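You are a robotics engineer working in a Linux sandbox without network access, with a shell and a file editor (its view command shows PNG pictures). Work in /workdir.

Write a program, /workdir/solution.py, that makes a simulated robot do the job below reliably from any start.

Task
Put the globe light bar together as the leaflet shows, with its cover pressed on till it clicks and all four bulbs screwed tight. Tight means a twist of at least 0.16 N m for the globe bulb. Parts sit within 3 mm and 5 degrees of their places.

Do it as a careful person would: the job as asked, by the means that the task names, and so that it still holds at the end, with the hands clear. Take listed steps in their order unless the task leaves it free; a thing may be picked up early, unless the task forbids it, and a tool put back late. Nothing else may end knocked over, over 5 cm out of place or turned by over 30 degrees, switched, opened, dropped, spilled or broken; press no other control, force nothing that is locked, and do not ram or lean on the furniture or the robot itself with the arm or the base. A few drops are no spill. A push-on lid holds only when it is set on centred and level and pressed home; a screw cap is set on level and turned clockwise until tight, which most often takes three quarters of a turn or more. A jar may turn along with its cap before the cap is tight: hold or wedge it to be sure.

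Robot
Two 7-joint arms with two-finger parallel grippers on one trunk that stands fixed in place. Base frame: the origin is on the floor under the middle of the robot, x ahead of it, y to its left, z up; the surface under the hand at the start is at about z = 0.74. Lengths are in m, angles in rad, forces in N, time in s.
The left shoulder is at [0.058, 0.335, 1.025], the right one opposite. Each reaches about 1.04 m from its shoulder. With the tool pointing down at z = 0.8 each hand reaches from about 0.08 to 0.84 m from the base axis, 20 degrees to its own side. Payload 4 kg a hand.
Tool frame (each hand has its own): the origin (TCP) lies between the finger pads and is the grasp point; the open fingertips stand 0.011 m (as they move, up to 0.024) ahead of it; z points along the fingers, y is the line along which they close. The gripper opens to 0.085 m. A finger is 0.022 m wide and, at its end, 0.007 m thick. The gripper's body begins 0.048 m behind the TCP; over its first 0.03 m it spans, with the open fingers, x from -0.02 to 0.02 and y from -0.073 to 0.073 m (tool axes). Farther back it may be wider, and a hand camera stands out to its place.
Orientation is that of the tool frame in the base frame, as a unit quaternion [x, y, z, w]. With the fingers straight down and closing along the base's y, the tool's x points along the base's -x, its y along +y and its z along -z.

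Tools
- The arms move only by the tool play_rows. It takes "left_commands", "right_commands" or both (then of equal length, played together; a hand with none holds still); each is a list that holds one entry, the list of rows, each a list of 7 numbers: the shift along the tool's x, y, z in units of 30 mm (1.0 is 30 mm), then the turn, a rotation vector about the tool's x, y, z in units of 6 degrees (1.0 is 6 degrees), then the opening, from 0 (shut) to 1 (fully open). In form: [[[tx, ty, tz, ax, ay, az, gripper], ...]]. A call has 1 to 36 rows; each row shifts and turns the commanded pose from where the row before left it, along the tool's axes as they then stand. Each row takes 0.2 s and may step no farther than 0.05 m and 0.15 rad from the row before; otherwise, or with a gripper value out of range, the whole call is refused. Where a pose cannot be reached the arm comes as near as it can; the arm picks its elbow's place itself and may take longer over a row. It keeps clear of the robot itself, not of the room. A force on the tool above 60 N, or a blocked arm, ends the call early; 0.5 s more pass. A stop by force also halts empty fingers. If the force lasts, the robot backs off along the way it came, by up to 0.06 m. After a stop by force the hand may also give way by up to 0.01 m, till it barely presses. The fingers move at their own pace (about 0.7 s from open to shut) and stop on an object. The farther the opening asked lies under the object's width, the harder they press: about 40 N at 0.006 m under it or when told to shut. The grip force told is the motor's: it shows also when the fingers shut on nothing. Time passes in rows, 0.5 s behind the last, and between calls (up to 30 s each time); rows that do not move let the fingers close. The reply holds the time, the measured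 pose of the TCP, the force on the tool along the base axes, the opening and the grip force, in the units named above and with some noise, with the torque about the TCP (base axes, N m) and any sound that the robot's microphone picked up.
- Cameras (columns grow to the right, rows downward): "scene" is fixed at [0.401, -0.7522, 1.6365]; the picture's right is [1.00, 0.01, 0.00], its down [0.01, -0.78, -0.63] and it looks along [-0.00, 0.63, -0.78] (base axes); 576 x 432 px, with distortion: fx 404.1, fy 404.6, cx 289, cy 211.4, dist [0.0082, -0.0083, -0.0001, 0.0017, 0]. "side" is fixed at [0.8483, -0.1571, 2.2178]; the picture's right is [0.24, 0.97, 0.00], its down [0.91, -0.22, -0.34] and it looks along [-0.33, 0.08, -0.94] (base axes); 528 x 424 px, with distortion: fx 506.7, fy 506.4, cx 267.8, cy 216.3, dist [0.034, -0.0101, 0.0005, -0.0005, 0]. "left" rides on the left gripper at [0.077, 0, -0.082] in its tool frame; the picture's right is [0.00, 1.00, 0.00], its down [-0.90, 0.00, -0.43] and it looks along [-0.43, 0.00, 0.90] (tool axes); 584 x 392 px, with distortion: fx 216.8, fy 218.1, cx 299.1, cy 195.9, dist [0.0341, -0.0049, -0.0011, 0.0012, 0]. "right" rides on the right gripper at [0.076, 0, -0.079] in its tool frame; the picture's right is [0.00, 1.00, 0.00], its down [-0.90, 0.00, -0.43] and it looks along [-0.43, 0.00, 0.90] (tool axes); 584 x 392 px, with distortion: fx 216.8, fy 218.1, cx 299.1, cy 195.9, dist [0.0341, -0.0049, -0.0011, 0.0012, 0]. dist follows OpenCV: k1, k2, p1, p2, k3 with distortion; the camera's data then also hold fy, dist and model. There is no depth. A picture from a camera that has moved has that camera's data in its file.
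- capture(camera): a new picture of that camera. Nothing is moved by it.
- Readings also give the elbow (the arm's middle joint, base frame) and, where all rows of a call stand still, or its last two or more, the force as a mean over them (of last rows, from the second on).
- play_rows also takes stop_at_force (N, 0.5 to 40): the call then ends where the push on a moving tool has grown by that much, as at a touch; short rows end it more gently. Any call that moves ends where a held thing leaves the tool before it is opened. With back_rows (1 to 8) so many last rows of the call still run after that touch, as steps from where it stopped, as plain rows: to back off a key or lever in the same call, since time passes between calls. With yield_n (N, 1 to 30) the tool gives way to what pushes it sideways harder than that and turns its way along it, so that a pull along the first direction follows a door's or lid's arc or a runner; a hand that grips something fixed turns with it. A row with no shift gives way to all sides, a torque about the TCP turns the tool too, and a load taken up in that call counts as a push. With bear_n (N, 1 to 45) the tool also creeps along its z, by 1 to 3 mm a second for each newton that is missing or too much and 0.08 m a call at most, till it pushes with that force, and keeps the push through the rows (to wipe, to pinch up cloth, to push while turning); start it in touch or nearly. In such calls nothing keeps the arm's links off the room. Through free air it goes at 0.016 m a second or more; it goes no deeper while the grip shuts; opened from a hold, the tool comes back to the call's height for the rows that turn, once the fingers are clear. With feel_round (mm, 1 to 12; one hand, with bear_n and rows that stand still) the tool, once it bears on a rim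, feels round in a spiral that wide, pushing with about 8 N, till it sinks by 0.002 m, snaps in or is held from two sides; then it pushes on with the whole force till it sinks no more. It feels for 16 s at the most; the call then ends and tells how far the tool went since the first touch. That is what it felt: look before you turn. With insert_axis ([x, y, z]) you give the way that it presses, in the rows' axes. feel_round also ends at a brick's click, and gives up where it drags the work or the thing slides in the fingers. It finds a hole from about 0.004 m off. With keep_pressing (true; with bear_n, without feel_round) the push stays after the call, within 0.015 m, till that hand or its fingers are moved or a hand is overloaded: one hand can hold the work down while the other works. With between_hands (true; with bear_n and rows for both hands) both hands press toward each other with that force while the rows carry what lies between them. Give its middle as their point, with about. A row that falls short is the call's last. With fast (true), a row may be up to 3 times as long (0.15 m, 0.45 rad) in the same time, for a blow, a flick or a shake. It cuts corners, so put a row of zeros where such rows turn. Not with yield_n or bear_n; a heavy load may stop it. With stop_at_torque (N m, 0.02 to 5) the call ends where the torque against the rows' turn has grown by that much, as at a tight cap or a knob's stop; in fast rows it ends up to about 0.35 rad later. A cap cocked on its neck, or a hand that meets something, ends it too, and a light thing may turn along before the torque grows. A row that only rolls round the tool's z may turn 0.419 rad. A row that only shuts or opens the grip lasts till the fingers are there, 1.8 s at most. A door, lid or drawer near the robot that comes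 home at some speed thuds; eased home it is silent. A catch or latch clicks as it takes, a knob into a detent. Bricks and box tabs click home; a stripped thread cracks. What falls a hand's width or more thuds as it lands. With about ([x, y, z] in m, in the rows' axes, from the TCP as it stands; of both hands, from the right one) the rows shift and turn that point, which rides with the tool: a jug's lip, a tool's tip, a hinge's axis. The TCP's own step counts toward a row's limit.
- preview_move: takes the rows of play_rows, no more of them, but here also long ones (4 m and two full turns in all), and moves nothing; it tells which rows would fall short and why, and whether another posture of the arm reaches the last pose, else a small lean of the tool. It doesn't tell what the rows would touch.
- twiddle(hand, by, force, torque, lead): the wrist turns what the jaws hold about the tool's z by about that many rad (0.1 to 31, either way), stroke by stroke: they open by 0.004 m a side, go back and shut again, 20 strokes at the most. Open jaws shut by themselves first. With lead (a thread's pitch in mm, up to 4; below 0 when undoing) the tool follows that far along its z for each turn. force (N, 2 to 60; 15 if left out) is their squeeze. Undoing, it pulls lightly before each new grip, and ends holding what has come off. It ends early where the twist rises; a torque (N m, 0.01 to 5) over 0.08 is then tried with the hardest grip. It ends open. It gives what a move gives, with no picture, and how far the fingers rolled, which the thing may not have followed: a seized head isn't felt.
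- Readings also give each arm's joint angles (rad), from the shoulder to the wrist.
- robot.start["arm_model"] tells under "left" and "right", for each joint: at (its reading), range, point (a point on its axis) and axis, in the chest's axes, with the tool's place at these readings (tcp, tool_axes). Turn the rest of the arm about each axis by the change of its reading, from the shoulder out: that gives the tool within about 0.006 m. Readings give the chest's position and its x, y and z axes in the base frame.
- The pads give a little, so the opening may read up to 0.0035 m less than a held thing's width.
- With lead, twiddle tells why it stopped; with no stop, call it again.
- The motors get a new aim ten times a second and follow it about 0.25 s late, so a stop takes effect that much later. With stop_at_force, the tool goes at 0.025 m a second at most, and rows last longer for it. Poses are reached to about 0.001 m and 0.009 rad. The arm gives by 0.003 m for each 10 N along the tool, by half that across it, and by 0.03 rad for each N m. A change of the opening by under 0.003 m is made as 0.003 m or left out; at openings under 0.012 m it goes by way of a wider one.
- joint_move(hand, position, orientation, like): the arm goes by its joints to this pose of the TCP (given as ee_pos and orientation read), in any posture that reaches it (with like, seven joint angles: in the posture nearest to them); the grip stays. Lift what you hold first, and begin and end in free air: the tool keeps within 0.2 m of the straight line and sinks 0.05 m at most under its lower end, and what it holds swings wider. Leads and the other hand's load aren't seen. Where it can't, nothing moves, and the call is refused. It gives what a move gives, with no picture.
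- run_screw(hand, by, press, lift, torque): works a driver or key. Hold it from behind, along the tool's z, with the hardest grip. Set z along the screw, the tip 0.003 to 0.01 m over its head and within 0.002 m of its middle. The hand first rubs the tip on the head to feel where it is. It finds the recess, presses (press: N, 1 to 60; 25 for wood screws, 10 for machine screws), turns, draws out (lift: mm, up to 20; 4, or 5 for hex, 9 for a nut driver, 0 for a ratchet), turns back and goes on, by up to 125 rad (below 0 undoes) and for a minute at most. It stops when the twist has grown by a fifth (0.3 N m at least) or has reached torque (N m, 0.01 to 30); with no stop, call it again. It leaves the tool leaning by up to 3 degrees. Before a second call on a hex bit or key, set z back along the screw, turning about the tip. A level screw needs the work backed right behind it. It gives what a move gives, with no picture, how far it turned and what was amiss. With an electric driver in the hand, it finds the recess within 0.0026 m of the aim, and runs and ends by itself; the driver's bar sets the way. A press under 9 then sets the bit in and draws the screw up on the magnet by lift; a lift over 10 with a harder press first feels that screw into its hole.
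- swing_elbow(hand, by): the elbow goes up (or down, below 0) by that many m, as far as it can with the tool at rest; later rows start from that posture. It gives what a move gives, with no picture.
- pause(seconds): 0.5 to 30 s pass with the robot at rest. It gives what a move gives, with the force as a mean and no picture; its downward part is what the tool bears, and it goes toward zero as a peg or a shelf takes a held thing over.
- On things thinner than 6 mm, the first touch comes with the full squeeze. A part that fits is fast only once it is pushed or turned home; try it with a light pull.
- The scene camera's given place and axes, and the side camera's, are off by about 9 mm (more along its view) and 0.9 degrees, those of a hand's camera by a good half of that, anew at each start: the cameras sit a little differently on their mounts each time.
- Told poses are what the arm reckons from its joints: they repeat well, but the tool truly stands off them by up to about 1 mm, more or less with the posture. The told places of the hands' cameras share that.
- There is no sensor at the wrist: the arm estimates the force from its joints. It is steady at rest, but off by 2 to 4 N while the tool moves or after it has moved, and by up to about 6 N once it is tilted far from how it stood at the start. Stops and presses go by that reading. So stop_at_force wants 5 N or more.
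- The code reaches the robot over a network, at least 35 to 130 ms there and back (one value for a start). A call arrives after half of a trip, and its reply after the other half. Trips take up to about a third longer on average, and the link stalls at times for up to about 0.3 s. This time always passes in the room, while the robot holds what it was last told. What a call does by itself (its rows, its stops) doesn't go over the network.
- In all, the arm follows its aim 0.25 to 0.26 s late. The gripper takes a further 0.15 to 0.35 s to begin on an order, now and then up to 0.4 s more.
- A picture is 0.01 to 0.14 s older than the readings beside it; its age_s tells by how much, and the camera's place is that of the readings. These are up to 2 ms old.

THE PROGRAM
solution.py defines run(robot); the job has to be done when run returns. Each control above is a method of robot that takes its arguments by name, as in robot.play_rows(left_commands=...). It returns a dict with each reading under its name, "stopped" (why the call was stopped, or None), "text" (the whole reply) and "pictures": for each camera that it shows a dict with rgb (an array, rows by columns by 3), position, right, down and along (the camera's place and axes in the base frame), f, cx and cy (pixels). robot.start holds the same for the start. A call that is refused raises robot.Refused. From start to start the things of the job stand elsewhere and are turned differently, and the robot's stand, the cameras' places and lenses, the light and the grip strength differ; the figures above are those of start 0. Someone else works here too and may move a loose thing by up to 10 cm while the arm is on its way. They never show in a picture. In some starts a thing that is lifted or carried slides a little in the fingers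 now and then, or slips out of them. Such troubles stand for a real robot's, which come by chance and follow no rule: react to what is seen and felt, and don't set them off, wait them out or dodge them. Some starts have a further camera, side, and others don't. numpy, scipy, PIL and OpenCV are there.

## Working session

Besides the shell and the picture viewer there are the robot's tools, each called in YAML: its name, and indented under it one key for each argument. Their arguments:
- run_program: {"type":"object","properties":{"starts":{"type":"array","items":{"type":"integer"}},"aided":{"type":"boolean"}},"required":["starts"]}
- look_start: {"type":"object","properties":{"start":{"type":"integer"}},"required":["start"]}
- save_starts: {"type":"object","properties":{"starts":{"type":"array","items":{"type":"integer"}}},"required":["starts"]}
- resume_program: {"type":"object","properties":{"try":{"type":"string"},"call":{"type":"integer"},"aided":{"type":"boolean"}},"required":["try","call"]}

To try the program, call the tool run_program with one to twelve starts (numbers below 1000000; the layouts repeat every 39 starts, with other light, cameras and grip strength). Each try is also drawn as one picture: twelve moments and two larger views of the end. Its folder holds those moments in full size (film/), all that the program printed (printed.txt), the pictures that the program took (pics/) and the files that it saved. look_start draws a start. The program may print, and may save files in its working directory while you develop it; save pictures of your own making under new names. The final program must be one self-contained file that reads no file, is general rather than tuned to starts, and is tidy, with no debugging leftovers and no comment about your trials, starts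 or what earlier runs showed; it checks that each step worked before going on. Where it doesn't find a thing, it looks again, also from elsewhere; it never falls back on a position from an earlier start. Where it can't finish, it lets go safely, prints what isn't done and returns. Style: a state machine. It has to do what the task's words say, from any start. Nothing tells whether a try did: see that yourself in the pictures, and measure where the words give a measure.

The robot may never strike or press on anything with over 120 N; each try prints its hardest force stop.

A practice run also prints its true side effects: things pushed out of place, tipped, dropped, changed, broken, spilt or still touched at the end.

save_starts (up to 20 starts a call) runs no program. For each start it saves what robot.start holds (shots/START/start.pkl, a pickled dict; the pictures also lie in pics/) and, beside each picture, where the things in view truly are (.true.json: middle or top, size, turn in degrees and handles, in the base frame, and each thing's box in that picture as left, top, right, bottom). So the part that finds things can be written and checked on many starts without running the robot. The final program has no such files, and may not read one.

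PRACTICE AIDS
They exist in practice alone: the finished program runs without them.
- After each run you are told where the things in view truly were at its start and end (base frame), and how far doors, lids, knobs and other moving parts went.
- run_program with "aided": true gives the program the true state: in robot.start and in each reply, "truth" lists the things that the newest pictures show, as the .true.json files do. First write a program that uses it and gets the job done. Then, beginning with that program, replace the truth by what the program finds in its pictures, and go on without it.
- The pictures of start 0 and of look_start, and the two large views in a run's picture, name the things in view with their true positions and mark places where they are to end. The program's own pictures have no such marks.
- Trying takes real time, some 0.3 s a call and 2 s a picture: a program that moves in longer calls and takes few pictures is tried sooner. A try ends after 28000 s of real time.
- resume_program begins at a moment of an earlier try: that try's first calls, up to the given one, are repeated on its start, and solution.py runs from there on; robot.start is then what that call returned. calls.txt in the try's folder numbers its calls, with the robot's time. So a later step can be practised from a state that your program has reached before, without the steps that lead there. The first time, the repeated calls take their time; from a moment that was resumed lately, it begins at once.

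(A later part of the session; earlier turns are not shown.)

```bash
cd /workdir && cat src/40_table.py src/50_arm.py src/60_plan.py
```

```text
# ----------------------------------------------------------------- the table

class Table:
    """What is known to be on the table, and where the room round it is free."""
    CELL, HALF = 0.01, 0.9

    def __init__(self, bar, leaflet):
        self.bar, self.leaflet = Thing("bar", bar), Thing("leaflet", leaflet)
        self.parts = []
        self.slack = 0.0        # by how much the hand's margin may shrink where nothing else will do
        self.axes = bar
        self.cells = grid((0, 0), self.HALF, self.CELL, -TABLE)
        self.bare = np.zeros(self.cells.shape[:2], bool)

    def fixtures(self):
        racks = [Thing("rack", self.bar.frame @ pose((*rack, 0))) for rack in RACKS]
        return [self.bar, self.leaflet, *racks]

    def things(self, *but):
        return [thing for thing in self.fixtures() + self.parts if thing not in but]

    def loose(self, kind=None):
        return [part for part in self.parts if part.slot is None and kind in (None, part.kind)]

    def mounted(self, kind):
        return [part for part in self.parts if part.slot is not None and part.kind == kind]

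    def open_slots(self, kind):
        taken = [part.slot for part in self.mounted(kind)]
        return [slot for slot in range(KINDS[kind].count) if slot not in taken]

    def seat(self, kind, slot):
        return self.bar.frame @ pose((0 if kind == "cover" else SLOTS[slot], 0, KINDS[kind].seat))

    def map_mat(self, view):
        """Note where the mat is bare. Its rim counts as a wall, the rest at the back as clutter."""
        self.bare |= view.value(view.mat * view.clear, apply(self.axes, self.cells)) > 0.9
        wide = cv2.morphologyEx(self.bare.astype(np.uint8), cv2.MORPH_OPEN, np.ones((3, 3)))
        count, labels, stats, _ = cv2.connectedComponentsWithStats(wide)
        if count > 1:
            mat = self.cells[labels == 1 + stats[1:, cv2.CC_STAT_AREA].argmax()]
            self.low, self.high = np.percentile(mat[:, :2], (0.3, 99.7), axis=0)
        known = clearance(apply(self.axes, self.cells + UP * 0.002), self.things()) < 0.03
        clutter = ~self.bare & ~known & (self.cells[..., 1] > 0.2)
        clutter = cv2.morphologyEx(clutter.astype(np.uint8), cv2.MORPH_OPEN, np.ones((4, 4)))
        self.to_clutter = self.CELL * (cv2.distanceTransform(1 - clutter, cv2.DIST_L2, 5) - 0.5)

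    def on_mat(self, points, margin=0.0):
        flat = local(self.axes, points)[..., :2]
        return ((flat > self.low + margin) & (flat < self.high - margin)).all(-1)

    def room(self, points, things):
        """For each point, the distance to the table top, the walls, the clutter and these things."""
        u, v, z = np.moveaxis(local(self.axes, points), -1, 0)
        i, j = (np.clip(np.round((w + self.HALF) / self.CELL), 0, len(self.cells) - 1).astype(int)
                for w in (u, v))
        back = self.high[1] - np.where(z > 0.4, 0.18, 0.02)
        return np.minimum.reduce([z, u - self.low[0], self.high[0] - u, back - v,
                                  np.maximum(self.to_clutter[i, j], z - 0.14),
                                  clearance(points, things)])

    def hand_room(self, tools, gap, things):
        points, margins = hand_skin(round(gap, 3))
        return (self.room(np.stack([apply(tool, points) for tool in tools]), things) - margins).min()

    def scan(self, view, held=None):
        """Bring the loose holders, sleeves and bulbs in line with a hand camera's picture."""
        self.map_mat(view)
        small = [part for part in self.loose() if part.kind != "cover" and part is not held]
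        fixed = self.things(*small)
        ahead = view.eye + view.frame[:3, 2] * (view.eye[2] - TABLE)
        found = []
        for kind in ("bulb", "holder", "sleeve"):
            for score, origin in spot_parts(kind, view, ahead, min(0.4, 1.4 * (view.eye[2] - TABLE))):
                part = Thing(kind, pose(origin), np.linalg.norm(origin - view.eye))
                foot = np.array([[*origin[:2], TABLE + 0.002]])
                if (part.seen_from < 0.5 and self.on_mat(origin, -0.02) and score > 0.4
                        and clearance(foot, fixed)[0] > 0.008 and view.shows(part.middle[None], fixed)[0]):
                    same = [p for p in small if np.linalg.norm(p.middle - part.middle) < 0.03]
                    measured = measure(kind, origin, view, self.things(held, *same), same)
                    if measured.quality > 0.5 and measured.count > 30:
                        part.frame = measured.frame
                        found.append((measured.quality, part))
        fresh = []
        for _, part in sorted(found, key=lambda item: -item[0]):
            if all(np.linalg.norm(part.middle - other.middle) > 0.028 for other in fresh):
                fresh.append(part)
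        confirmed = [self.merge(part, small) for part in fresh]
        for part in small:
            middle = part.middle + 0.006 * spokes(6)
            if (part not in confirmed and part in self.parts
                    and np.linalg.norm(part.middle - view.eye) < 0.45
                    and view.shows(middle, self.things(part)).all()
                    and view.value(view.mat, middle).mean() > 0.8):
                self.parts.remove(part)
        return confirmed

    def merge(self, part, known):
        """Enter a part that was just seen; a closer look counts for more than an earlier one."""
        for old in known:
            distance = np.linalg.norm(old.middle - part.middle)
            if distance < 0.025 and old in self.parts:
                if part.seen_from < 1.2 * old.seen_from or (distance > 0.008 and old.kind == part.kind):
                    old.kind, old.frame, old.seen_from = part.kind, part.frame, part.seen_from
                return old
        self.parts.append(part)
        return part

    def find_cover(self, views, near, half):
        """Enter the cover, if these pictures show it within that distance of a point."""
        self.parts = [part for part in self.parts if part not in self.loose("cover")]
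        frame, score = find_cover(views, near, half)
        found = fit("cover", frame, views, (0.003, 0.003, 0, 0, 0, 0.012), self.things())
        if score < 0.55 or found.quality < 0.45 or self.bar.distance(found.frame[:3, 3]) < 0.01:
            return None
        cover = Thing("cover", found.frame)
        self.parts = [part for part in self.parts
                      if part.slot is not None or cover.distance(part.middle) > 0.005] + [cover]
        return cover


# ------------------------------------------------------------------ the arms

FINGERS_DOWN = np.diag([1.0, -1.0, -1.0])
WRIST, FOREARM, UPPER_ARM = 0.3095, 0.314, 0.42
HOVER = 0.08            # the hand looks from this far above a grip or a seat


class Hindered(Exception):
    """A move did not end where it was meant to."""


def aimed(point, direction, facing):
    """The tool at a point, along a direction, with its camera side toward the azimuth facing."""
    return pose(point, turn_between(-UP, direction) @ turn(UP * facing) @ FINGERS_DOWN)


def facing_of(tools):
    x, z = tools[..., :3, 0], tools[..., :3, 2]
    level = x + (z - UP) * (x[..., 2] / (1 - z[..., 2]))[..., None]
    return np.arctan2(level[..., 1], level[..., 0])


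class Arm:
    """One arm with its hand and camera. Every move starts from the pose last read."""

    def __init__(self, robot, side):
        self.robot, self.side, self.sign = robot, side, 1 if side == "left" else -1
        model = robot.start["arm_model"][side]
        self.shoulder = np.add(robot.start["chest position"], model["point"][1])
        self.roll_sense = -np.sign(np.dot(model["axis"][6], model["tool_axes"][2]))
        self.mount = None       # how its camera truly sits, once calibrated
        self.bar = None         # the bar's frame as this arm reckons it
        self.heard_snap = False
        self.note(robot.start)
        self.opening = FULL_GAP
        self.home = aimed((0.36, 0.38 * self.sign, 1.04), -UP, -2.0 * self.sign)

    def note(self, reply):
        self.reply = reply
        rotation = Rotation.from_quat(reply[self.side + "_orientation"]).as_matrix()
        self.tool = pose(reply[self.side + "_ee_pos"], rotation)
        self.gap = reply[self.side + "_finger_gap"]
        self.heard_snap |= "snap" in reply["text"]
        return reply

    def look(self):
        picture = self.robot.capture(camera=self.side)["pictures"][self.side]
        return View(picture, self.mount, self.tool, self.gap)

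    @property
    def gripping(self):
        return self.gap > self.opening + 0.003

    def holds(self, kind):
        return self.gripping and -0.0045 < self.gap - KINDS[kind].width < 0.0025

    def wrist(self, tools):
        return tools[..., :3, 3] - WRIST * tools[..., :3, 2] - self.shoulder

    def bearing(self, tools):
        """The forearm's azimuth, with the elbow held a little outward."""
        wrist = self.wrist(tools)
        return np.arctan2(wrist[..., 1], wrist[..., 0]) - 0.2 * self.sign

    def roll(self, tools):
        return wrap(facing_of(tools) - self.bearing(tools))

    def strain(self, tools, lift=0.0):
        """How awkward poses are for this arm, also when lifted; infinite where out of reach."""
        wrist = self.wrist(tools) + UP * lift
        length = np.linalg.norm(wrist, axis=-1)
        at_wrist = np.arccos(np.clip(
            (length ** 2 + FOREARM ** 2 - UPPER_ARM ** 2) / (2 * length * FOREARM), -1, 1))
        slope = np.arcsin(wrist[..., 2] / length) - at_wrist
        forearm = unit(wrist * (1, 1, 0)) * np.cos(slope)[..., None] + UP * np.sin(slope)[..., None]
        bend = np.arccos(np.clip(np.sum(forearm * tools[..., :3, 2], -1), -1, 1))
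        tilt, roll = np.arccos(np.clip(-tools[..., 2, 2], -1, 1)), np.abs(self.roll(tools))
        cost = ((tilt / 0.6) ** 2 + 2 * ramp(length, 0.68, 0.73) + 2 * ramp(-length, -0.34, -0.27)
                + ramp(roll, 2.2, 2.75) + ramp(-bend, -0.35, 0) + ramp(bend, 1.7, 2.0))
        crossed = (tools[..., 1, 3] * self.sign < -0.2) | (wrist[..., 1] * self.sign < -0.5)
        within = (length > 0.27) & (length < 0.728) & (roll < 2.75) & (bend < 2.0) & (tilt < 1.1)
        return np.where(within & ~crossed, cost, np.inf)

    def glide(self, start, goal, step=0.04):
        """The poses from start to goal, turning the way round that the last joint allows."""
        first, distance = self.roll(start), apart(start, goal)
        if start is self.tool and abs(first) > 2.6:
            told = self.roll_sense * self.reply[self.side + "_joint angles"][6]
            first = told + wrap(first - told)
        swing = self.roll(goal) - first + self.bearing(goal) - self.bearing(start)
        if abs(wrap(swing)) < 0.3 and distance < 0.15:
            swing = wrap(swing)
        lean = np.linalg.norm(goal[:3, 2] - start[:3, 2])
        for count in itertools.count(int(max(distance / step, np.hypot(swing, lean) / 0.13)) + 1):
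            poses = [aimed(start[:3, 3] + share * (goal - start)[:3, 3],
                           unit(start[:3, 2] + share * (goal - start)[:3, 2]),
                           facing_of(start) + share * swing)
                     for share in np.arange(1, count + 1) / count]
            if max(angle_of(inverse(a) @ b) for a, b in zip([start] + poses, poses)) < 0.14:
                return poses

    def path(self, stops, step=0.04, start=None):
        """The poses through these stops, resting for a row at each."""
        poses, last = [], self.tool if start is None else start
        for stop in stops:
            poses += self.glide(last, stop, step)
            poses.append(poses[-1])
            last = stop
        return poses

    def rows(self, poses, start=None):
        starts = [self.tool if start is None else start, *poses]
        steps = [inverse(a) @ b for a, b in zip(starts, poses)]
        return [[*map(float, step[:3, 3] / 0.03),
                 *map(float, Rotation.from_matrix(step[:3, :3]).as_rotvec(degrees=True) / 6),
                 self.opening / FULL_GAP] for step in steps]

    def play(self, rows, **options):
        for first in range(0, len(rows), 36):
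            commands = {self.side + "_commands": [rows[first:first + 36]]}
            if self.note(self.robot.play_rows(**commands, **options))["stopped"]:
                break
        return self.reply

    def can_follow(self, poses):
        """Whether the robot expects to follow these poses."""
        few = poses[::-int(np.ceil(len(poses) / 36))][::-1]
        try:
            reply = self.robot.preview_move(**{self.side + "_commands": [self.rows(few)]})
        except self.robot.Refused:
            return True
        return "would fall short" not in reply["text"]

    def move(self, *stops, step=0.04):
        for _ in range(3):
            if self.play(self.rows(self.path(stops, step)))["stopped"]:
                raise Hindered(self.reply["stopped"])
            stops = stops[-1:]
            miss = inverse(self.tool) @ stops[0]
            if np.linalg.norm(miss[:3, 3]) < 0.004 and angle_of(miss) < 0.03:
                return
            if np.linalg.norm(miss[:3, 3]) > 0.03 or angle_of(miss) > 0.2:
                break
        raise Hindered("the arm fell short")

    def lower(self, depth, force=8.0, step=0.004):
        """Go straight down until something is touched, and tell whether it was."""
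        rows = self.rows(self.glide(self.tool, raised(self.tool, -depth), step))
        return bool(self.play(rows, stop_at_force=force)["stopped"])

    def settle_at(self, goal, points):
        """Come down to a pose till these points of the tool frame are right to a hair."""
        for _ in range(3):
            self.move(raised(goal, 0.009), goal, step=0.01)
            if np.abs(apply(self.tool, points) - apply(goal, points))[:, :2].max() < 0.00035:
                return

    def set_gap(self, gap):
        self.opening = min(gap, FULL_GAP)
        self.play(self.rows([self.tool]))


# ------------------------------------------------------------------ planning

SPINS = np.arange(24) * np.pi / 12
LEANS = {"holder": (0, -0.2, 0.2, -0.4, 0.4, -0.6, 0.6, -0.8),
         "cover": (0, -0.15, 0.15, -0.3, 0.3),
         "sleeve": (0, -0.2, 0.2, -0.4, 0.4, -0.6, 0.6, -0.8),
         "bulb": (-0.6, -0.45, -0.75, -0.3, -0.9)}
WIDE, NARROW = 0.012, 0.006     # by how much the fingers open beyond a part's width


@dataclass
class Plan:
    arm: Arm
    part: Thing
    grasp: np.ndarray       # the tool in the part's frame
    goal: np.ndarray        # the part's frame when it is let go
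    slot: int               # None where it is only put down elsewhere
    cost: float

    @property
    def pick(self):
        return self.part.frame @ self.grasp

    @property
    def place(self):
        return self.goal @ self.grasp


def grasps_of(part):
    """Tool poses in a part's frame from which it can be mounted, the pads on its sides."""
    kind, up = KINDS[part.kind], part.frame[2, :3]
    first = np.arctan2(up[1], up[0]) if abs(up[2]) < 0.9 else 0.0
    spins, places = SPINS, [(0, 0)]
    if part.kind == "cover":
        spins, places = (0, np.pi), itertools.product((0, -0.012, 0.012, -0.024, 0.024), (0, 0.005))
    grasps = np.array([pose((along, 0, kind.grip + higher), turn(UP * (first + spin)) @ FINGERS_DOWN)
                       @ pose(rotation=turn(Y_AXIS * lean)) @ pose(-UP * kind.behind)
                       for along, higher in places for lean in LEANS[part.kind] for spin in spins])
    tools = part.frame @ grasps
    return grasps[(np.abs(tools[:, 2, 1]) < 0.3) & (tools[:, 2, 2] < -0.4)]


def any_grasps_of(part):
    """Grasps that do for moving a part: a globe can be taken from any side but its neck's."""
    if part.kind != "bulb":
        return grasps_of(part)
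    grasps = inverse(part.frame) @ pose(part.point) @ globe_grasps()
    return grasps[(np.abs(grasps[:, 2, 1]) < 0.57) & (grasps[:, 2, 2] < 0.6)]


@functools.lru_cache(maxsize=None)
def globe_grasps():
    """Tool poses round a globe at the origin, from above and aslant, deep and shallow."""
    directions = [-UP] + [way * np.sin(tilt) - UP * np.cos(tilt)
                          for tilt in (0.25, 0.5, 0.75) for way in spokes(8)]
    tools = np.array([aimed(-behind * direction, direction, facing)
                      for behind in (0.007, 0.014) for direction in directions for facing in SPINS])
    return tools[np.abs(tools[:, 2, 1]) < 0.45]


def turned_copies(frame, count):
    """The frame in that many turns about the vertical through its origin."""
    return np.array([pose(frame[:3, 3], turn(UP * 2 * np.pi * k / count) @ frame[:3, :3])
                     for k in range(count)])


def crowding(table, tool, kind, things, slack=0.0):
    """The cost of how near the hand comes to things on its way down, and the opening to use."""
    near = [thing for thing in things
            if np.linalg.norm(thing.point - tool[:3, 3]) < EXTENT[thing.kind] + 0.3]
    way = [tool, raised(tool, 0.025), raised(tool, HOVER)]
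    for gap, penalty in ((KINDS[kind].width + WIDE, 0), (KINDS[kind].width + NARROW, 2)):
        room = table.hand_room(way, gap, near) + table.slack + slack
        if room > 0.0025 - 0.001 * penalty:
            return penalty + 0.006 / np.clip(room, 0.002, 0.012), gap
        if room < -0.003:
            break
    return np.inf, gap


def plans_for(table, arm, part, grasps, goals, slot=None, ignore=(), most=5):
    """The best ways for an arm to take a part to one of these goal frames."""
    things = table.things(part, *ignore)
    picks, places = part.frame @ grasps, goals[:, None] @ grasps
    held_at = (grasps @ pose(UP * KINDS[part.kind].behind))[:, :3, 3] - UP * KINDS[part.kind].grip
    cost = (arm.strain(picks, HOVER) + arm.strain(places, HOVER) + 60 * np.linalg.norm(held_at, axis=1)
            + 0.1 * np.abs(arm.roll(picks) - arm.roll(arm.tool))
            + 0.1 * np.abs(arm.roll(places) - arm.roll(picks)))
    crowded, plans = {}, []
    for index in np.argsort(cost, axis=None):
        g, k = np.unravel_index(index, cost.shape)
        total = cost[g, k]
        if total == np.inf or (len(plans) >= most and total + 1 > plans[most - 1].cost):
            break
        for tool in (picks[k], places[g, k]):
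            key = (np.round(tool, 3) + 0.0).tobytes()
            if key not in crowded and total < np.inf:
                crowded[key] = crowding(table, tool, part.kind, things)[0]
            total += crowded.get(key, 0)
        if total < np.inf:
            plans = sorted(plans + [Plan(arm, part, grasps[k], goals[g], slot, total)],
                           key=lambda plan: plan.cost)
    return plans[:most]


def mounting_plans(table, arm, part, ignore=()):
    """Ways to put a part into the open slot that lies nearest to the arm and can be served."""
    seats = {slot: table.seat(part.kind, slot) for slot in table.open_slots(part.kind)}
    for slot in sorted(seats, key=lambda slot: np.linalg.norm(seats[slot][:3, 3] - arm.shoulder)):
        goals = turned_copies(seats[slot], KINDS[part.kind].turns)
        plans = plans_for(table, arm, part, grasps_of(part), goals, slot, ignore)
        if plans:
            return plans
    return []


def free_spots(table, part, arm):
    """Places on the bare mat with room all round, those handiest for the arm first."""
    spots = apply(table.axes, table.cells[::2, ::2][table.bare[::2, ::2]]) + UP * 0.002
    spots = spots[table.on_mat(spots, 0.06) & (local(table.axes, spots)[:, 1] < 0.2)]
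    room = np.min([thing.distance(spots) - 0.02 * (thing.kind in ("bar", "leaflet"))
                   for thing in table.things(part)], 0)
    reach = np.linalg.norm((spots - arm.shoulder)[:, :2], axis=1)
    worth = (np.minimum(room, 0.085) - 0.15 * np.maximum(np.abs(reach - 0.47) - 0.1, 0)
             - 0.02 * np.linalg.norm(spots - part.point, axis=1))
    chosen = []
    for k in np.argsort(-worth):
        if room[k] > 0.04 and all(np.linalg.norm(spots[k] - spot) > 0.06 for spot in chosen):
            chosen.append(spots[k])
    return [np.array([*spot[:2], TABLE]) for spot in chosen]


def laid_down(bulb):
    """The rotation of a bulb, tipped so that its base rests on the table."""
    level = unit(bulb[:3, 2] * (1, 1, 0))
    return turn_between(bulb[:3, 2], level * np.cos(BULB_DROOP) + UP * np.sin(BULB_DROOP)) @ bulb[:3, :3]


def resting_frames(part, spot, arm):
    """How a part may be left at a spot: upright, or a bulb with its base away from the arm."""
    if part.kind != "bulb":
        return turned_copies(pose(spot), 24)
    frames = turned_copies(pose(spot + UP * GLOBE, laid_down(part.frame)), 16)
    return frames[unit(frames[:, :2, 2]) @ unit((arm.shoulder - spot)[:2]) > 0.3]


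def relay_plans(table, arms, part):
    """Ways to put a part down where the arm that is best placed for an open slot can take it."""
    seats = [table.seat(part.kind, slot)[:3, 3] for slot in table.open_slots(part.kind)]
    server = min(arms, key=lambda arm: 0.15 * np.linalg.norm(part.point - arm.shoulder) + min(
        max(np.linalg.norm(seat - arm.shoulder), 0.68) for seat in seats))
    arms = [arm for arm in arms if can_take(table, arm, part, table.things(part))]
    for spot in free_spots(table, part, server)[:20] if arms else ():
        goals = resting_frames(part, spot, server)
        goals = goals[[clearance(apply(goal, part_skin(part.kind)), table.things(part)).min() > 0.02
                       for goal in goals]]
        plans = [plan for arm in arms for plan in plans_for(table, arm, part, any_grasps_of(part), goals)]
        if plans:
            return sorted(plans, key=lambda plan: plan.cost)
    return []


def can_take(table, arm, part, things):
    picks = part.frame @ any_grasps_of(part)
    return any(crowding(table, pick, part.kind, things)[0] < np.inf
               for pick in picks[arm.strain(picks, HOVER) < np.inf])


def in_the_way(table, arms, part):
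    """Whether a part lies where the cover goes, or will be shut in once the bar is filled."""
    if table.bar.distance(part.point) > 0.1:
        return False
    flat = apply(part.frame, part_skin(part.kind)) * (1, 1, 0) + UP * (TABLE + 0.01)
    if Thing("cover", table.seat("cover", 0)).distance(flat).min() < 0.002:
        return True
    kinds = list(KINDS)[:list(KINDS).index(part.kind) + 1]
    filled = [Thing(kind, table.seat(kind, slot)) for kind in kinds for slot in range(KINDS[kind].count)]
    return not any(can_take(table, arm, part, table.fixtures() + filled) for arm in arms)


def route(table, arm, start, goal, load=None):
    """Stops from start to goal, at the lowest height at which hand and load clear everything."""
    things = table.things() if load is None else table.things(load.part)
    points, margins = hand_skin(round(arm.gap, 2))
    if load is not None:
        carried = local(load.grasp, part_skin(load.part.kind))
        points, margins = np.vstack([points, carried]), np.append(margins, np.zeros(len(carried)))
    if apart(start, goal) < 0.012 and angle_of(inverse(start) @ goal) < 0.1:
        return [goal]
    lowest = max(start[2, 3], goal[2, 3])
    best = (-np.inf, None)
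    for rise, inward in itertools.product((0, 0.025, 0.05, 0.08, 0.12), (0, 0.1, 0.2)):
        ends = [raised(end, lowest + rise - end[2, 3]) for end in (start, goal)]
        if inward:
            way = arm.glide(*ends)
            middle = way[len(way) // 2]
            ends.insert(1, shifted(middle, -inward * table.axes[:3, 1]))
        ends = [pulled_in(arm, end) for end in ends]
        way = np.array([ends[0], *arm.path(ends[1:], start=ends[0])])
        swept = np.stack([apply(tool, points) for tool in way])
        room = min((table.room(swept, things) - margins).min(), swept[..., 2].min() - TABLE - 0.042)
        stops = [end for end in ends if min(apart(end, start), apart(end, goal)) > 0.004] + [goal]
        if room > 0.012:
            return stops
        best = max(best, (room, stops), key=lambda item: item[0])
    if best[0] < 0.002:
        raise Hindered("no clear way")
    return best[1]


def pulled_in(arm, tool):
    """The pose, moved level toward the shoulder as far as the arm's length demands."""
    wrist = arm.wrist(tool)
    level = np.linalg.norm(wrist[:2])
    allowed = np.sqrt(max(0.728 ** 2 - wrist[2] ** 2, 0.04))
    return shifted(tool, -unit(wrist * (1, 1, 0)) * max(0, level - allowed))


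def viewpoint(table, arm, point, distance, facings):
    """A clear, reachable pose with the tool pointing at a point from that distance."""
    outward = unit((point - arm.shoulder) * (1, 1, 0))
    for tilt in np.arange(0, 0.75, 0.1):
        direction = outward * np.sin(tilt) - UP * np.cos(tilt)
        for facing in facings:
            tool = aimed(point - distance * direction, direction, facing)
            if arm.strain(tool, 0.02) < np.inf and table.hand_room([tool], FULL_GAP, table.things()) > 0.02:
                return tool
    return None
```

```bash
cd /workdir && cat src/70_job.py
```

```text
# ------------------------------------------------------------------- the job

TIGHT = 0.30            # N m, well above the 0.16 asked for
# Where a part does not go in, it is tried aside: along the pads, across them, and turned.
NUDGES = np.array([(0, 0, 0), (1, 0, 0), (-1, 0, 0), (0, 0, 0), (0, 1, 0), (0, -1, 0),
                   (2, 0, 1), (-2, 0, -1), (0, 0, 1), (0, 0, -1), (1, -1, 0), (-1, 1, 0)])


class Job:
    """The state machine. Each state is a method that returns the next state.

    locate -> survey -> choose -> reach -> grip -> carry -> insert -> check -> choose ...
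    After the cover comes press, after a bulb tighten. A part that is in the way, or out
    of one arm's reach, goes by put_down. A missing part leads to search, a move that was
    stopped to recover. It ends in finish.
    """

    def __init__(self, robot):
        self.robot = robot
        self.arms = [Arm(robot, "right"), Arm(robot, "left")]
        self.table = None
        self.plan = None
        self.holding = False
        self.clicked = False
        self.searches = 0
        self.mishaps = 0

    def run(self):
        state = self.locate
        for _ in range(700):
            try:
                state = state()
            except (Hindered, self.robot.Refused) as trouble:
                print(f"{state.__name__}: {trouble}")
                state = self.recover
            if state is None:
                return
        self.finish()

    # Moving and looking, for all states.

    def use(self, arm):
        """Make an arm the working one, with the other one out of its way."""
        for other in self.arms:
            if other is not arm:
                self.park(other)
        self.arm = arm
        if arm.bar is not None:
            self.table.bar.frame = arm.bar

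    def park(self, arm):
        if apart(arm.tool, arm.home) > 0.02:
            arm.move(*route(self.table, arm, arm.tool, arm.home))

    def travel(self, goal):
        load = self.plan if self.holding else None
        stops = route(self.table, self.arm, self.arm.tool, goal, load)
        self.arm.move(*stops, step=0.025 if self.holding else 0.04)

    def view_of(self, point, distance, facing=None):
        """Point the working hand at a point and take a picture; None where it cannot."""
        facing = facing_of(self.arm.tool) if facing is None else facing
        facings = facing + 0.3 * np.array([0, 1, -1, 2, -2, 3, -3])
        tool = viewpoint(self.table, self.arm, point, distance, facings)
        if tool is None:
            return None
        self.travel(tool)
        return self.arm.look()

    def view_from_aside(self, point, distance, swing):
        """A picture of a point with the hand turned by that much, the way it has room to turn."""
        arm = self.arm
        return self.view_of(point, distance, facing_of(arm.tool) - swing * np.sign(arm.roll(arm.tool)))

    def nearest_arm(self, point):
        arms = [arm for arm in self.arms if arm.mount is not None]
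        return min(arms, key=lambda arm: np.linalg.norm(arm.shoulder - point))

    def expect_load(self):
        if not self.arm.holds(self.plan.part.kind):
            raise Hindered(f"the {self.plan.part.kind} is not in the fingers as it was")

    def look_at_load(self):
        """Take a picture, and measure how the part sits in the fingers."""
        arm, plan = self.arm, self.plan
        self.expect_load()
        part, view = plan.part, arm.look()
        frame = arm.tool @ inverse(plan.grasp)
        pivot = arm.tool @ pose(UP * KINDS[part.kind].behind)
        spin = {"holder": 0.03, "cover": 0.006, "sleeve": 0.0, "bulb": 0.03}[part.kind]
        firm = fit(part.kind, frame, [view], (0.001, 0.0007, 0.0004, 0.004, 0.008, spin), pivot=pivot)
        slid = fit(part.kind, frame, [view], (0.003, 0.0007, 0.003, 0.01, 0.09, 2 * spin), pivot=pivot)
        found = slid if slid.quality > max(firm.quality + 0.1, 0.5) else firm
        if found.quality > 0.4:
            plan.grasp = inverse(found.frame) @ arm.tool
        part.frame = arm.tool @ inverse(plan.grasp)
        return view

    def seat_in(self, view, kind, slot):
        """The frame that a part is to take, as this picture shows its place."""
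        table = self.table
        if kind in ("holder", "cover"):
            found = fit("bar", table.bar.frame, [view], (0.0012, 0.0012, 0.0005, 0, 0, 0.005),
                        table.things(table.bar))
            change = found.frame @ inverse(table.bar.frame)
        else:
            holder = table.seat("holder", slot)
            found = fit("socket", holder, [view], (0.0012, 0.0012, 0.0002, 0, 0, 0), [self.plan.part])
            change = found.frame @ inverse(holder)
        return (change if found.quality > 0.35 else np.eye(4)) @ table.seat(kind, slot)

    def placing(self, goal):
        """The tool pose that brings the held part to a goal with the least turn."""
        plan, kind = self.plan, self.plan.part.kind
        frame = self.arm.tool @ inverse(plan.grasp)
        rotation = turn_between(frame[:3, 2], goal[:3, 2]) @ frame[:3, :3]
        if kind in ("holder", "cover") and plan.slot is not None:
            error = yaw_of(goal) - yaw_of(rotation)
            rotation = turn(UP * wrap(error, 2 * np.pi / KINDS[kind].turns)) @ rotation
        return pose(goal[:3, 3], rotation) @ plan.grasp

    def let_go(self):
        self.arm.set_gap(KINDS[self.plan.part.kind].width + NARROW + 0.001)
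        self.plan.part.frame = self.arm.tool @ inverse(self.plan.grasp)
        self.holding = False
        self.arm.move(pulled_in(self.arm, raised(self.arm.tool, HOVER)), step=0.025)

    # The states.

    def locate(self):
        """Find the bar and the leaflet, if need be with the hands drawn back."""
        pictures = self.robot.start["pictures"]
        for rise in (0.05, 0.05, None):
            arms = {arm.side: arm for arm in self.arms}
            views = [View(picture, tool=arms[name].tool if name in arms else None)
                     for name, picture in pictures.items()]
            bar, score = find_bar(views, (0.5, 0), 0.6, np.arange(0, 2 * np.pi, 0.04))
            if score > 0.4:
                leaflet, _ = find_leaflet(views, bar)
                leaflet = fit("leaflet", leaflet, views, (0.015, 0.008, 0, 0, 0, 0.03)).frame
                self.table = Table(bar, leaflet)
                for view in views:
                    self.table.map_mat(view)
                return self.survey
            if rise:
                for arm in self.arms:
                    arm.move(shifted(arm.tool, (-0.04, 0.06 * arm.sign, rise)))
                pictures = {name: self.robot.capture(camera=name)["pictures"][name] for name in pictures}
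        return self.finish

    def survey(self):
        """Calibrate each hand's camera on the bar, and look over its half of the table."""
        table, seen = self.table, []
        for arm in self.arms:
            side = np.sign(local(table.axes, arm.shoulder)[0])
            point = apply(table.axes, (0.08 * side, 0, BAR_TOP))
            if np.linalg.norm(point - arm.shoulder) > 0.85:
                continue
            self.use(arm)
            toward = np.arctan2(*(point - arm.shoulder)[1::-1]) - 0.2 * arm.sign
            rolls = np.sign(arm.roll(arm.tool)) * np.array([2.4, 1.4, 0.2, -0.9, -2.2])
            views = [self.view_of(point + along * side * table.axes[:3, 0], distance, toward + roll)
                     for roll, distance, along in zip(rolls, (0.2, 0.11, 0.18, 0.11, 0.15),
                                                      (0, 0.07, -0.13, -0.13, 0.07))]
            views = [view for view in views if view is not None]
            result = calibrate(views, table.bar.frame)
            if result is None:
                continue
            arm.mount, arm.bar = result
            table.bar.frame = arm.bar
            for view in views:
                view.remount(arm.mount)
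            for u, v, facing in ((0.3, 0.12, side), (0.3, -0.05, 2 * side)):
                view = self.view_of(apply(table.axes, (u * side, v, 0)), 0.26,
                                    yaw_of(table.axes) + np.pi / 2 + facing * -np.pi / 2)
                views += [view] if view else []
            seen += views
        if not seen:
            return self.retry(self.survey)
        leaflet = fit("leaflet", table.leaflet.frame, seen, (0.008, 0.008, 0, 0, 0, 0.02))
        table.leaflet.frame = leaflet.frame
        table.find_cover(seen, table.bar.point, 0.4)
        for view in seen:
            table.scan(view)
        return self.choose

    def retry(self, state):
        self.mishaps += 1
        return state if self.mishaps < 25 else self.finish

    def next_kind(self):
        return next((kind for kind in KINDS if self.table.open_slots(kind)), None)

    def choose(self):
        """Pick the next thing to do, in the leaflet's order."""
        table, kind = self.table, self.next_kind()
        if not self.clicked and any(cover.failures < 3 for cover in table.mounted("cover")):
            return self.press
        if any(not bulb.tight and bulb.failures < 3 for bulb in table.mounted("bulb")):
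            return self.tighten
        if kind is None:
            return self.finish
        arms = [arm for arm in self.arms if arm.mount is not None]
        for table.slack in (0.0, 0.003):
            for plan in itertools.chain.from_iterable(self.options(kind, arms)):
                self.use(plan.arm)
                if self.feasible(plan):
                    self.plan = plan
                    return self.reach
        return self.search

    def options(self, kind, arms):
        """Lists of plans, the most useful first."""
        table = self.table
        for part in table.loose() if kind in ("holder", "cover") else ():
            if part.kind in ("sleeve", "bulb") and part.failures < 6 and in_the_way(table, arms, part):
                yield relay_plans(table, arms, part)
        pairs = sorted(itertools.product(table.loose(kind), arms), key=lambda pair: (
            np.linalg.norm(pair[0].point - pair[1].shoulder) + 0.2 * pair[0].failures
            + 0.15 * (pair[1] is not self.arm) + 3 * min(table.bar.distance(pair[0].point), 0.08)))
        pairs = [(part, arm) for part, arm in pairs if part.failures < 6]
        for part, arm in pairs:
            yield mounting_plans(table, arm, part)
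        for part in {part: None for part, _ in pairs if kind != "cover"}:
            yield relay_plans(table, arms, part)
        for part, arm in pairs:
            others = [other for other in table.loose() if other is not part and other.kind != "cover"]
            for plan in mounting_plans(table, arm, part, others)[:1]:
                for other in others:
                    if any(crowding(table, tool, kind, [other])[0] == np.inf for tool in (plan.pick, plan.place)):
                        yield relay_plans(table, arms, other)

    def feasible(self, plan):
        arm = plan.arm
        above_pick, above_place = raised(plan.pick, HOVER), raised(plan.place, HOVER)
        try:
            stops = [*route(self.table, arm, arm.tool, above_pick), plan.pick, above_pick,
                     *route(self.table, arm, above_pick, above_place, plan), plan.place]
        except Hindered:
            return False
        return arm.can_follow(arm.path(stops))

    def search(self):
        """Look over the table again, from other places each time."""
        table, kind = self.table, self.next_kind()
        self.searches += 1
        if self.searches > 8:
            return self.finish
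        for part in table.loose():
            part.failures /= 2
        spots = [apply(table.axes, (u, v, 0)) for u in (-0.48, -0.24, 0, 0.24, 0.48) for v in (-0.1, 0.16)]
        last = self.arm.tool[:3, 3] * (1, 1, 0) + UP * TABLE
        views, before = [], table.loose(kind)
        for spot in [last] + sorted(spots, key=lambda spot: np.linalg.norm(spot - last)):
            self.use(self.nearest_arm(spot))
            view = self.view_of(spot, 0.2, 1.9 * self.searches)
            if view is None:
                continue
            views.append(view)
            table.scan(view)
            if kind == "cover":
                table.find_cover(views, table.bar.point, 0.5)
            if any(part not in before for part in table.loose(kind)):
                break
        return self.choose

    def reach(self):
        """Go above the part and look again, since it may have been moved."""
        arm, plan, table = self.arm, self.plan, self.table
        part = plan.part
        arm.opening = KINDS[part.kind].width + WIDE
        for height in (HOVER, 0.04):
            planned = plan.pick
            self.travel(raised(planned, height)) if height == HOVER else arm.move(raised(planned, height))
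            if not self.sees(part, arm.look()):
                part.failures += 1
                return self.look_round
            shift = inverse(planned) @ plan.pick
            cost, arm.opening = crowding(table, plan.pick, part.kind, table.things(part), 0.001)
            if np.linalg.norm(shift[:3, 3]) > 0.012 or angle_of(shift) > 0.2 or cost == np.inf:
                part.failures += 0.3
                arm.move(raised(planned, HOVER))
                return self.choose
        return self.grip

    def sees(self, part, view):
        """Find the part in a close picture, keeping the planned grasp as it was in the room."""
        before = part.frame
        if part.kind == "cover":
            self.table.scan(view)
            found = fit("cover", before, [view], (0.002, 0.002, 0, 0, 0, 0.01), self.table.things(part))
            part.frame = found.frame
            return found.quality > 0.45
        kind = part.kind
        part.seen_from = np.inf
        if part not in self.table.scan(view) or part.kind != kind:
            return False
        rotation = turn_between(before[:3, 2], part.frame[:3, 2]) @ before[:3, :3]
        if kind == "holder":
            rotation = turn(UP * wrap(yaw_of(part.frame) - yaw_of(rotation), np.pi / 2)) @ rotation
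        part.frame = pose(part.point, rotation)
        return True

    def look_round(self):
        """The part is not where it was: look at that spot from higher up."""
        table, part = self.table, self.plan.part
        if part in table.parts:
            table.parts.remove(part)
        self.arm.move(pulled_in(self.arm, raised(self.arm.tool, 0.04)))
        self.arm.opening = FULL_GAP
        spot, views = part.point * (1, 1, 0) + UP * TABLE, []
        for swing in (0, 1.5):
            view = self.view_from_aside(spot, 0.2, swing)
            if view is not None:
                views.append(view)
                table.scan(view)
        if part.kind == "cover" and views:
            table.find_cover(views, spot, 0.2)
        return self.retry(self.choose)

    def grip(self):
        arm, plan = self.arm, self.plan
        kind = plan.part.kind
        arm.move(raised(plan.pick, 0.034))
        if not arm.lower(arm.tool[2, 3] - plan.pick[2, 3]):
            before, opening = arm.tool, arm.opening
            arm.set_gap(KINDS[kind].width - 0.009)
            if arm.holds(kind):
                grasp = inverse(plan.part.frame) @ before
                middle = local(grasp, UP * KINDS[kind].grip)
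                plan.grasp = grasp @ pose(Y_AXIS * middle[1])
                self.holding = True
                return self.carry
            arm.set_gap(opening)
        plan.part.failures += 1
        arm.move(raised(plan.pick, HOVER))
        return self.look_round

    def carry(self):
        arm, plan = self.arm, self.plan
        arm.move(pulled_in(arm, raised(arm.tool, 0.06)), step=0.02)
        self.look_at_load()
        self.travel(raised(plan.place, HOVER))
        return self.put_down if plan.slot is None else self.insert

    def insert(self):
        """Measure part and seat in one picture, lower the part, and feel whether it went in."""
        arm, plan, table = self.arm, self.plan, self.table
        name = plan.part.kind
        kind, is_cover = KINDS[name], name == "cover"
        ends = np.array([(-0.14, 0, 0), (0.14, 0, 0)]) * is_cover - UP * BULB_TIP * (name == "bulb")
        seat = table.seat(name, plan.slot)
        for attempt, (along, across, turned) in enumerate(NUDGES):
            if attempt % 3 == 0:
                above = pulled_in(arm, raised(self.placing(seat), HOVER))
                aside = [shifted(above, -0.065 * table.axes[:3, 1])] * is_cover
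                arm.move(above, *aside, step=0.025)
                seat = self.seat_in(self.look_at_load(), name, plan.slot)
                tool = self.placing(seat)
                if (arm.strain(tool) == np.inf
                        or table.hand_room([tool], arm.gap + NARROW, table.things(plan.part)) < -0.001):
                    break
                arm.move(*[above] * is_cover, raised(tool, kind.entry + 0.02), step=0.025)
            pads = unit(np.cross(tool[:3, 1], UP))
            aim = self.placing(shifted(seat, 0.0008 * (along * pads + across * np.cross(UP, pads)))
                               @ flat_pose(0, 0, 0, turned * (0.005 if is_cover else 0.025)))
            arm.settle_at(raised(aim, kind.entry + 0.004), local(plan.grasp, ends))
            arm.heard_snap = False
            arm.lower(kind.entry + 0.011, force=12.0 if is_cover else 8.0, step=0.003)
            self.expect_load()
            if arm.tool[2, 3] - tool[2, 3] < 0.0045:
                self.let_go()
                self.clicked |= is_cover and arm.heard_snap
                return self.check
            arm.move(raised(aim, kind.entry + 0.012), step=0.01)
        plan.part.failures += 1
        return self.take_back

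    def check(self):
        """See that the part sits where it belongs, if need be from other sides too."""
        plan, table = self.plan, self.table
        part, seat = plan.part, table.seat(plan.part.kind, plan.slot)
        for swing in (None, 1.2, 2.4):
            view = self.arm.look() if swing is None else self.view_from_aside(part.point, 0.13, swing)
            if view is None:
                continue
            found = fit(part.kind, seat, [view], (0.001, 0.001, 0.002, 0.005, 0.005, 0.005))
            if found.quality > 0.35 and abs(found.frame[2, 3] - seat[2, 3]) < 0.005:
                part.slot, part.frame, part.failures = plan.slot, seat, 0
                table.scan(view)
                self.searches = 0
                return self.choose
        return self.look_round

    def take_back(self):
        """Find a free spot for a part that would not go in, to take it anew."""
        arm, plan, table = self.arm, self.plan, self.table
        arm.move(pulled_in(arm, raised(arm.tool, 0.04)))
        things, kind = table.things(plan.part), plan.part.kind
        for spot in free_spots(table, plan.part, arm):
            goals = turned_copies(pose(spot), 24)
            if kind == "bulb":
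                away = unit(plan.grasp[:3, 2] * (1, 1, 0))
                lying = turn_between(away * np.cos(BULB_DROOP) - UP * np.sin(BULB_DROOP), -UP)
                goals = turned_copies(pose(spot + UP * GLOBE, lying), 24)
            for goal in goals[np.argsort(arm.strain(goals @ plan.grasp, HOVER))[:8]]:
                tool = goal @ plan.grasp
                if (arm.strain(tool, HOVER) + crowding(table, tool, kind, things)[0] < np.inf
                        and clearance(apply(goal, part_skin(kind)), things).min() > 0.01):
                    plan.goal, plan.slot = goal, None
                    self.travel(raised(plan.place, HOVER))
                    return self.put_down
        return self.finish

    def put_down(self):
        arm, plan = self.arm, self.plan
        self.look_at_load()
        arm.move(raised(self.placing(plan.goal), 0.012), step=0.02)
        arm.lower(0.016, force=6.0, step=0.002)
        self.let_go()
        plan.part.seen_from = np.inf
        plan.part.failures += 0.7
        self.table.scan(arm.look())
        return self.choose

    def press(self):
        """Press the cover with the shut fingers till it clicks: in its middle, else toward its ends."""
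        table = self.table
        cover = table.mounted("cover")[0]
        point = apply(cover.frame, ((0, -0.095, 0.095)[int(cover.failures)], 0, COVER_HEIGHT))
        cover.failures += 1
        self.use(self.nearest_arm(point))
        arm = self.arm
        tool = viewpoint(table, arm, point, 0.08, yaw_of(table.axes) + np.array([np.pi, 0]))
        if tool is None:
            return self.choose
        arm.opening, arm.heard_snap = 0.0, False
        self.travel(tool)
        touch = tool @ pose(UP * (0.08 - tip_ahead(0.0)))
        arm.move(raised(touch, 0.03))
        arm.lower(0.036, step=0.003)
        too_high = arm.tool[2, 3] - touch[2, 3] > 0.006
        for force in () if too_high else (20, 32, 45):
            if not arm.heard_snap:
                arm.play(arm.rows([arm.tool] * 6), bear_n=force)
        arm.play(arm.rows(arm.path([tool])))
        self.clicked = arm.heard_snap
        if too_high:
            cover.slot, cover.frame = None, raised(cover.frame, 0.006)
        return self.choose

    def tighten(self):
        """Take a bulb that stands in its holder from above, and screw it in till the twist is reached."""
        table = self.table
        bulb = next(bulb for bulb in table.mounted("bulb") if not bulb.tight and bulb.failures < 3)
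        bulb.failures += 1
        tools = np.array([aimed(bulb.point + UP * KINDS["bulb"].behind, -UP, facing) for facing in SPINS])
        arm = min((arm for arm in self.arms if arm.mount is not None),
                  key=lambda arm: arm.strain(tools).min() + 2 * (arm is not self.arm))
        self.use(arm)
        tool = tools[np.argmin(arm.strain(tools) + 0.1 * np.abs(arm.roll(tools) - arm.roll(arm.tool)))]
        above = pulled_in(arm, raised(tool, 0.05))
        arm.opening = KINDS["bulb"].width + 0.018
        self.travel(above)
        before = fit("bulb", bulb.frame, [arm.look()], (0.0012, 0.0012, 0.0005, 0, 0, 0))
        if before.quality > 0.4:
            tool = shifted(tool, (before.frame[:3, 3] - bulb.point) * (1, 1, 0))
        arm.settle_at(tool, np.zeros((1, 3)))
        rolled, reached = 0.0, False
        while not reached and rolled < 30:
            reply = arm.note(self.robot.twiddle(hand=arm.side, by=22 - min(rolled, 18), force=15,
                                                torque=TIGHT, lead=THREAD_PITCH * 1000))
            rolled += max(abs(reply["fingers rolled"]), 2)
            reached = "torque asked" in (reply["stopped"] or "")
        arm.opening = arm.gap
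        arm.move(above)
        after = fit("bulb", raised(before.frame, -THREAD_DEPTH / 2), [arm.look()],
                    (0.0003, 0.0003, 0.004, 0, 0, 0))
        sunk = table.seat("bulb", bulb.slot)[2, 3] - after.frame[2, 3]
        bulb.tight = reached and (rolled > 15 or sunk > 0.7 * THREAD_DEPTH)
        bulb.frame = raised(table.seat("bulb", bulb.slot), -np.clip(sunk, 0, THREAD_DEPTH))
        return self.choose

    def recover(self):
        """After a move that went wrong: get clear, and find out where the part is."""
        arm = self.arm
        if self.holding and arm.gripping:
            self.plan.part.failures += 1
            return self.retry(self.take_back)
        arm.play(arm.rows(arm.path([pulled_in(arm, raised(arm.tool, max(0.0, TABLE + 0.15 - arm.tool[2, 3])))])))
        if self.holding:
            self.holding = False
            self.plan.part.frame = arm.tool @ inverse(self.plan.grasp)
            return self.retry(self.look_round)
        if self.plan is not None:
            self.plan.part.failures += 1
        return self.retry(self.choose if self.table and self.table.parts else self.locate)

    def finish(self):
        """Leave the hands clear, and say what is not done."""
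        if self.table is None:
            print("Not done: the light bar was not found.")
            return None
        for arm in self.arms:
            try:
                if self.holding and arm is self.arm:
                    arm.lower(0.25)
                    self.let_go()
                self.park(arm)
            except (Hindered, self.robot.Refused) as trouble:
                print(f"finish: {trouble}")
        missing = [f"{len(self.table.open_slots(kind))} {kind}(s) not mounted"
                   for kind in KINDS if self.table.open_slots(kind)]
        missing += ["the cover has not clicked" for _ in self.table.mounted("cover") if not self.clicked]
        missing += ["a bulb is not tight" for bulb in self.table.mounted("bulb") if not bulb.tight]
        print("Not done: " + "; ".join(missing) if missing else "Done.")
        return None


def run(robot):
    Job(robot).run()
```

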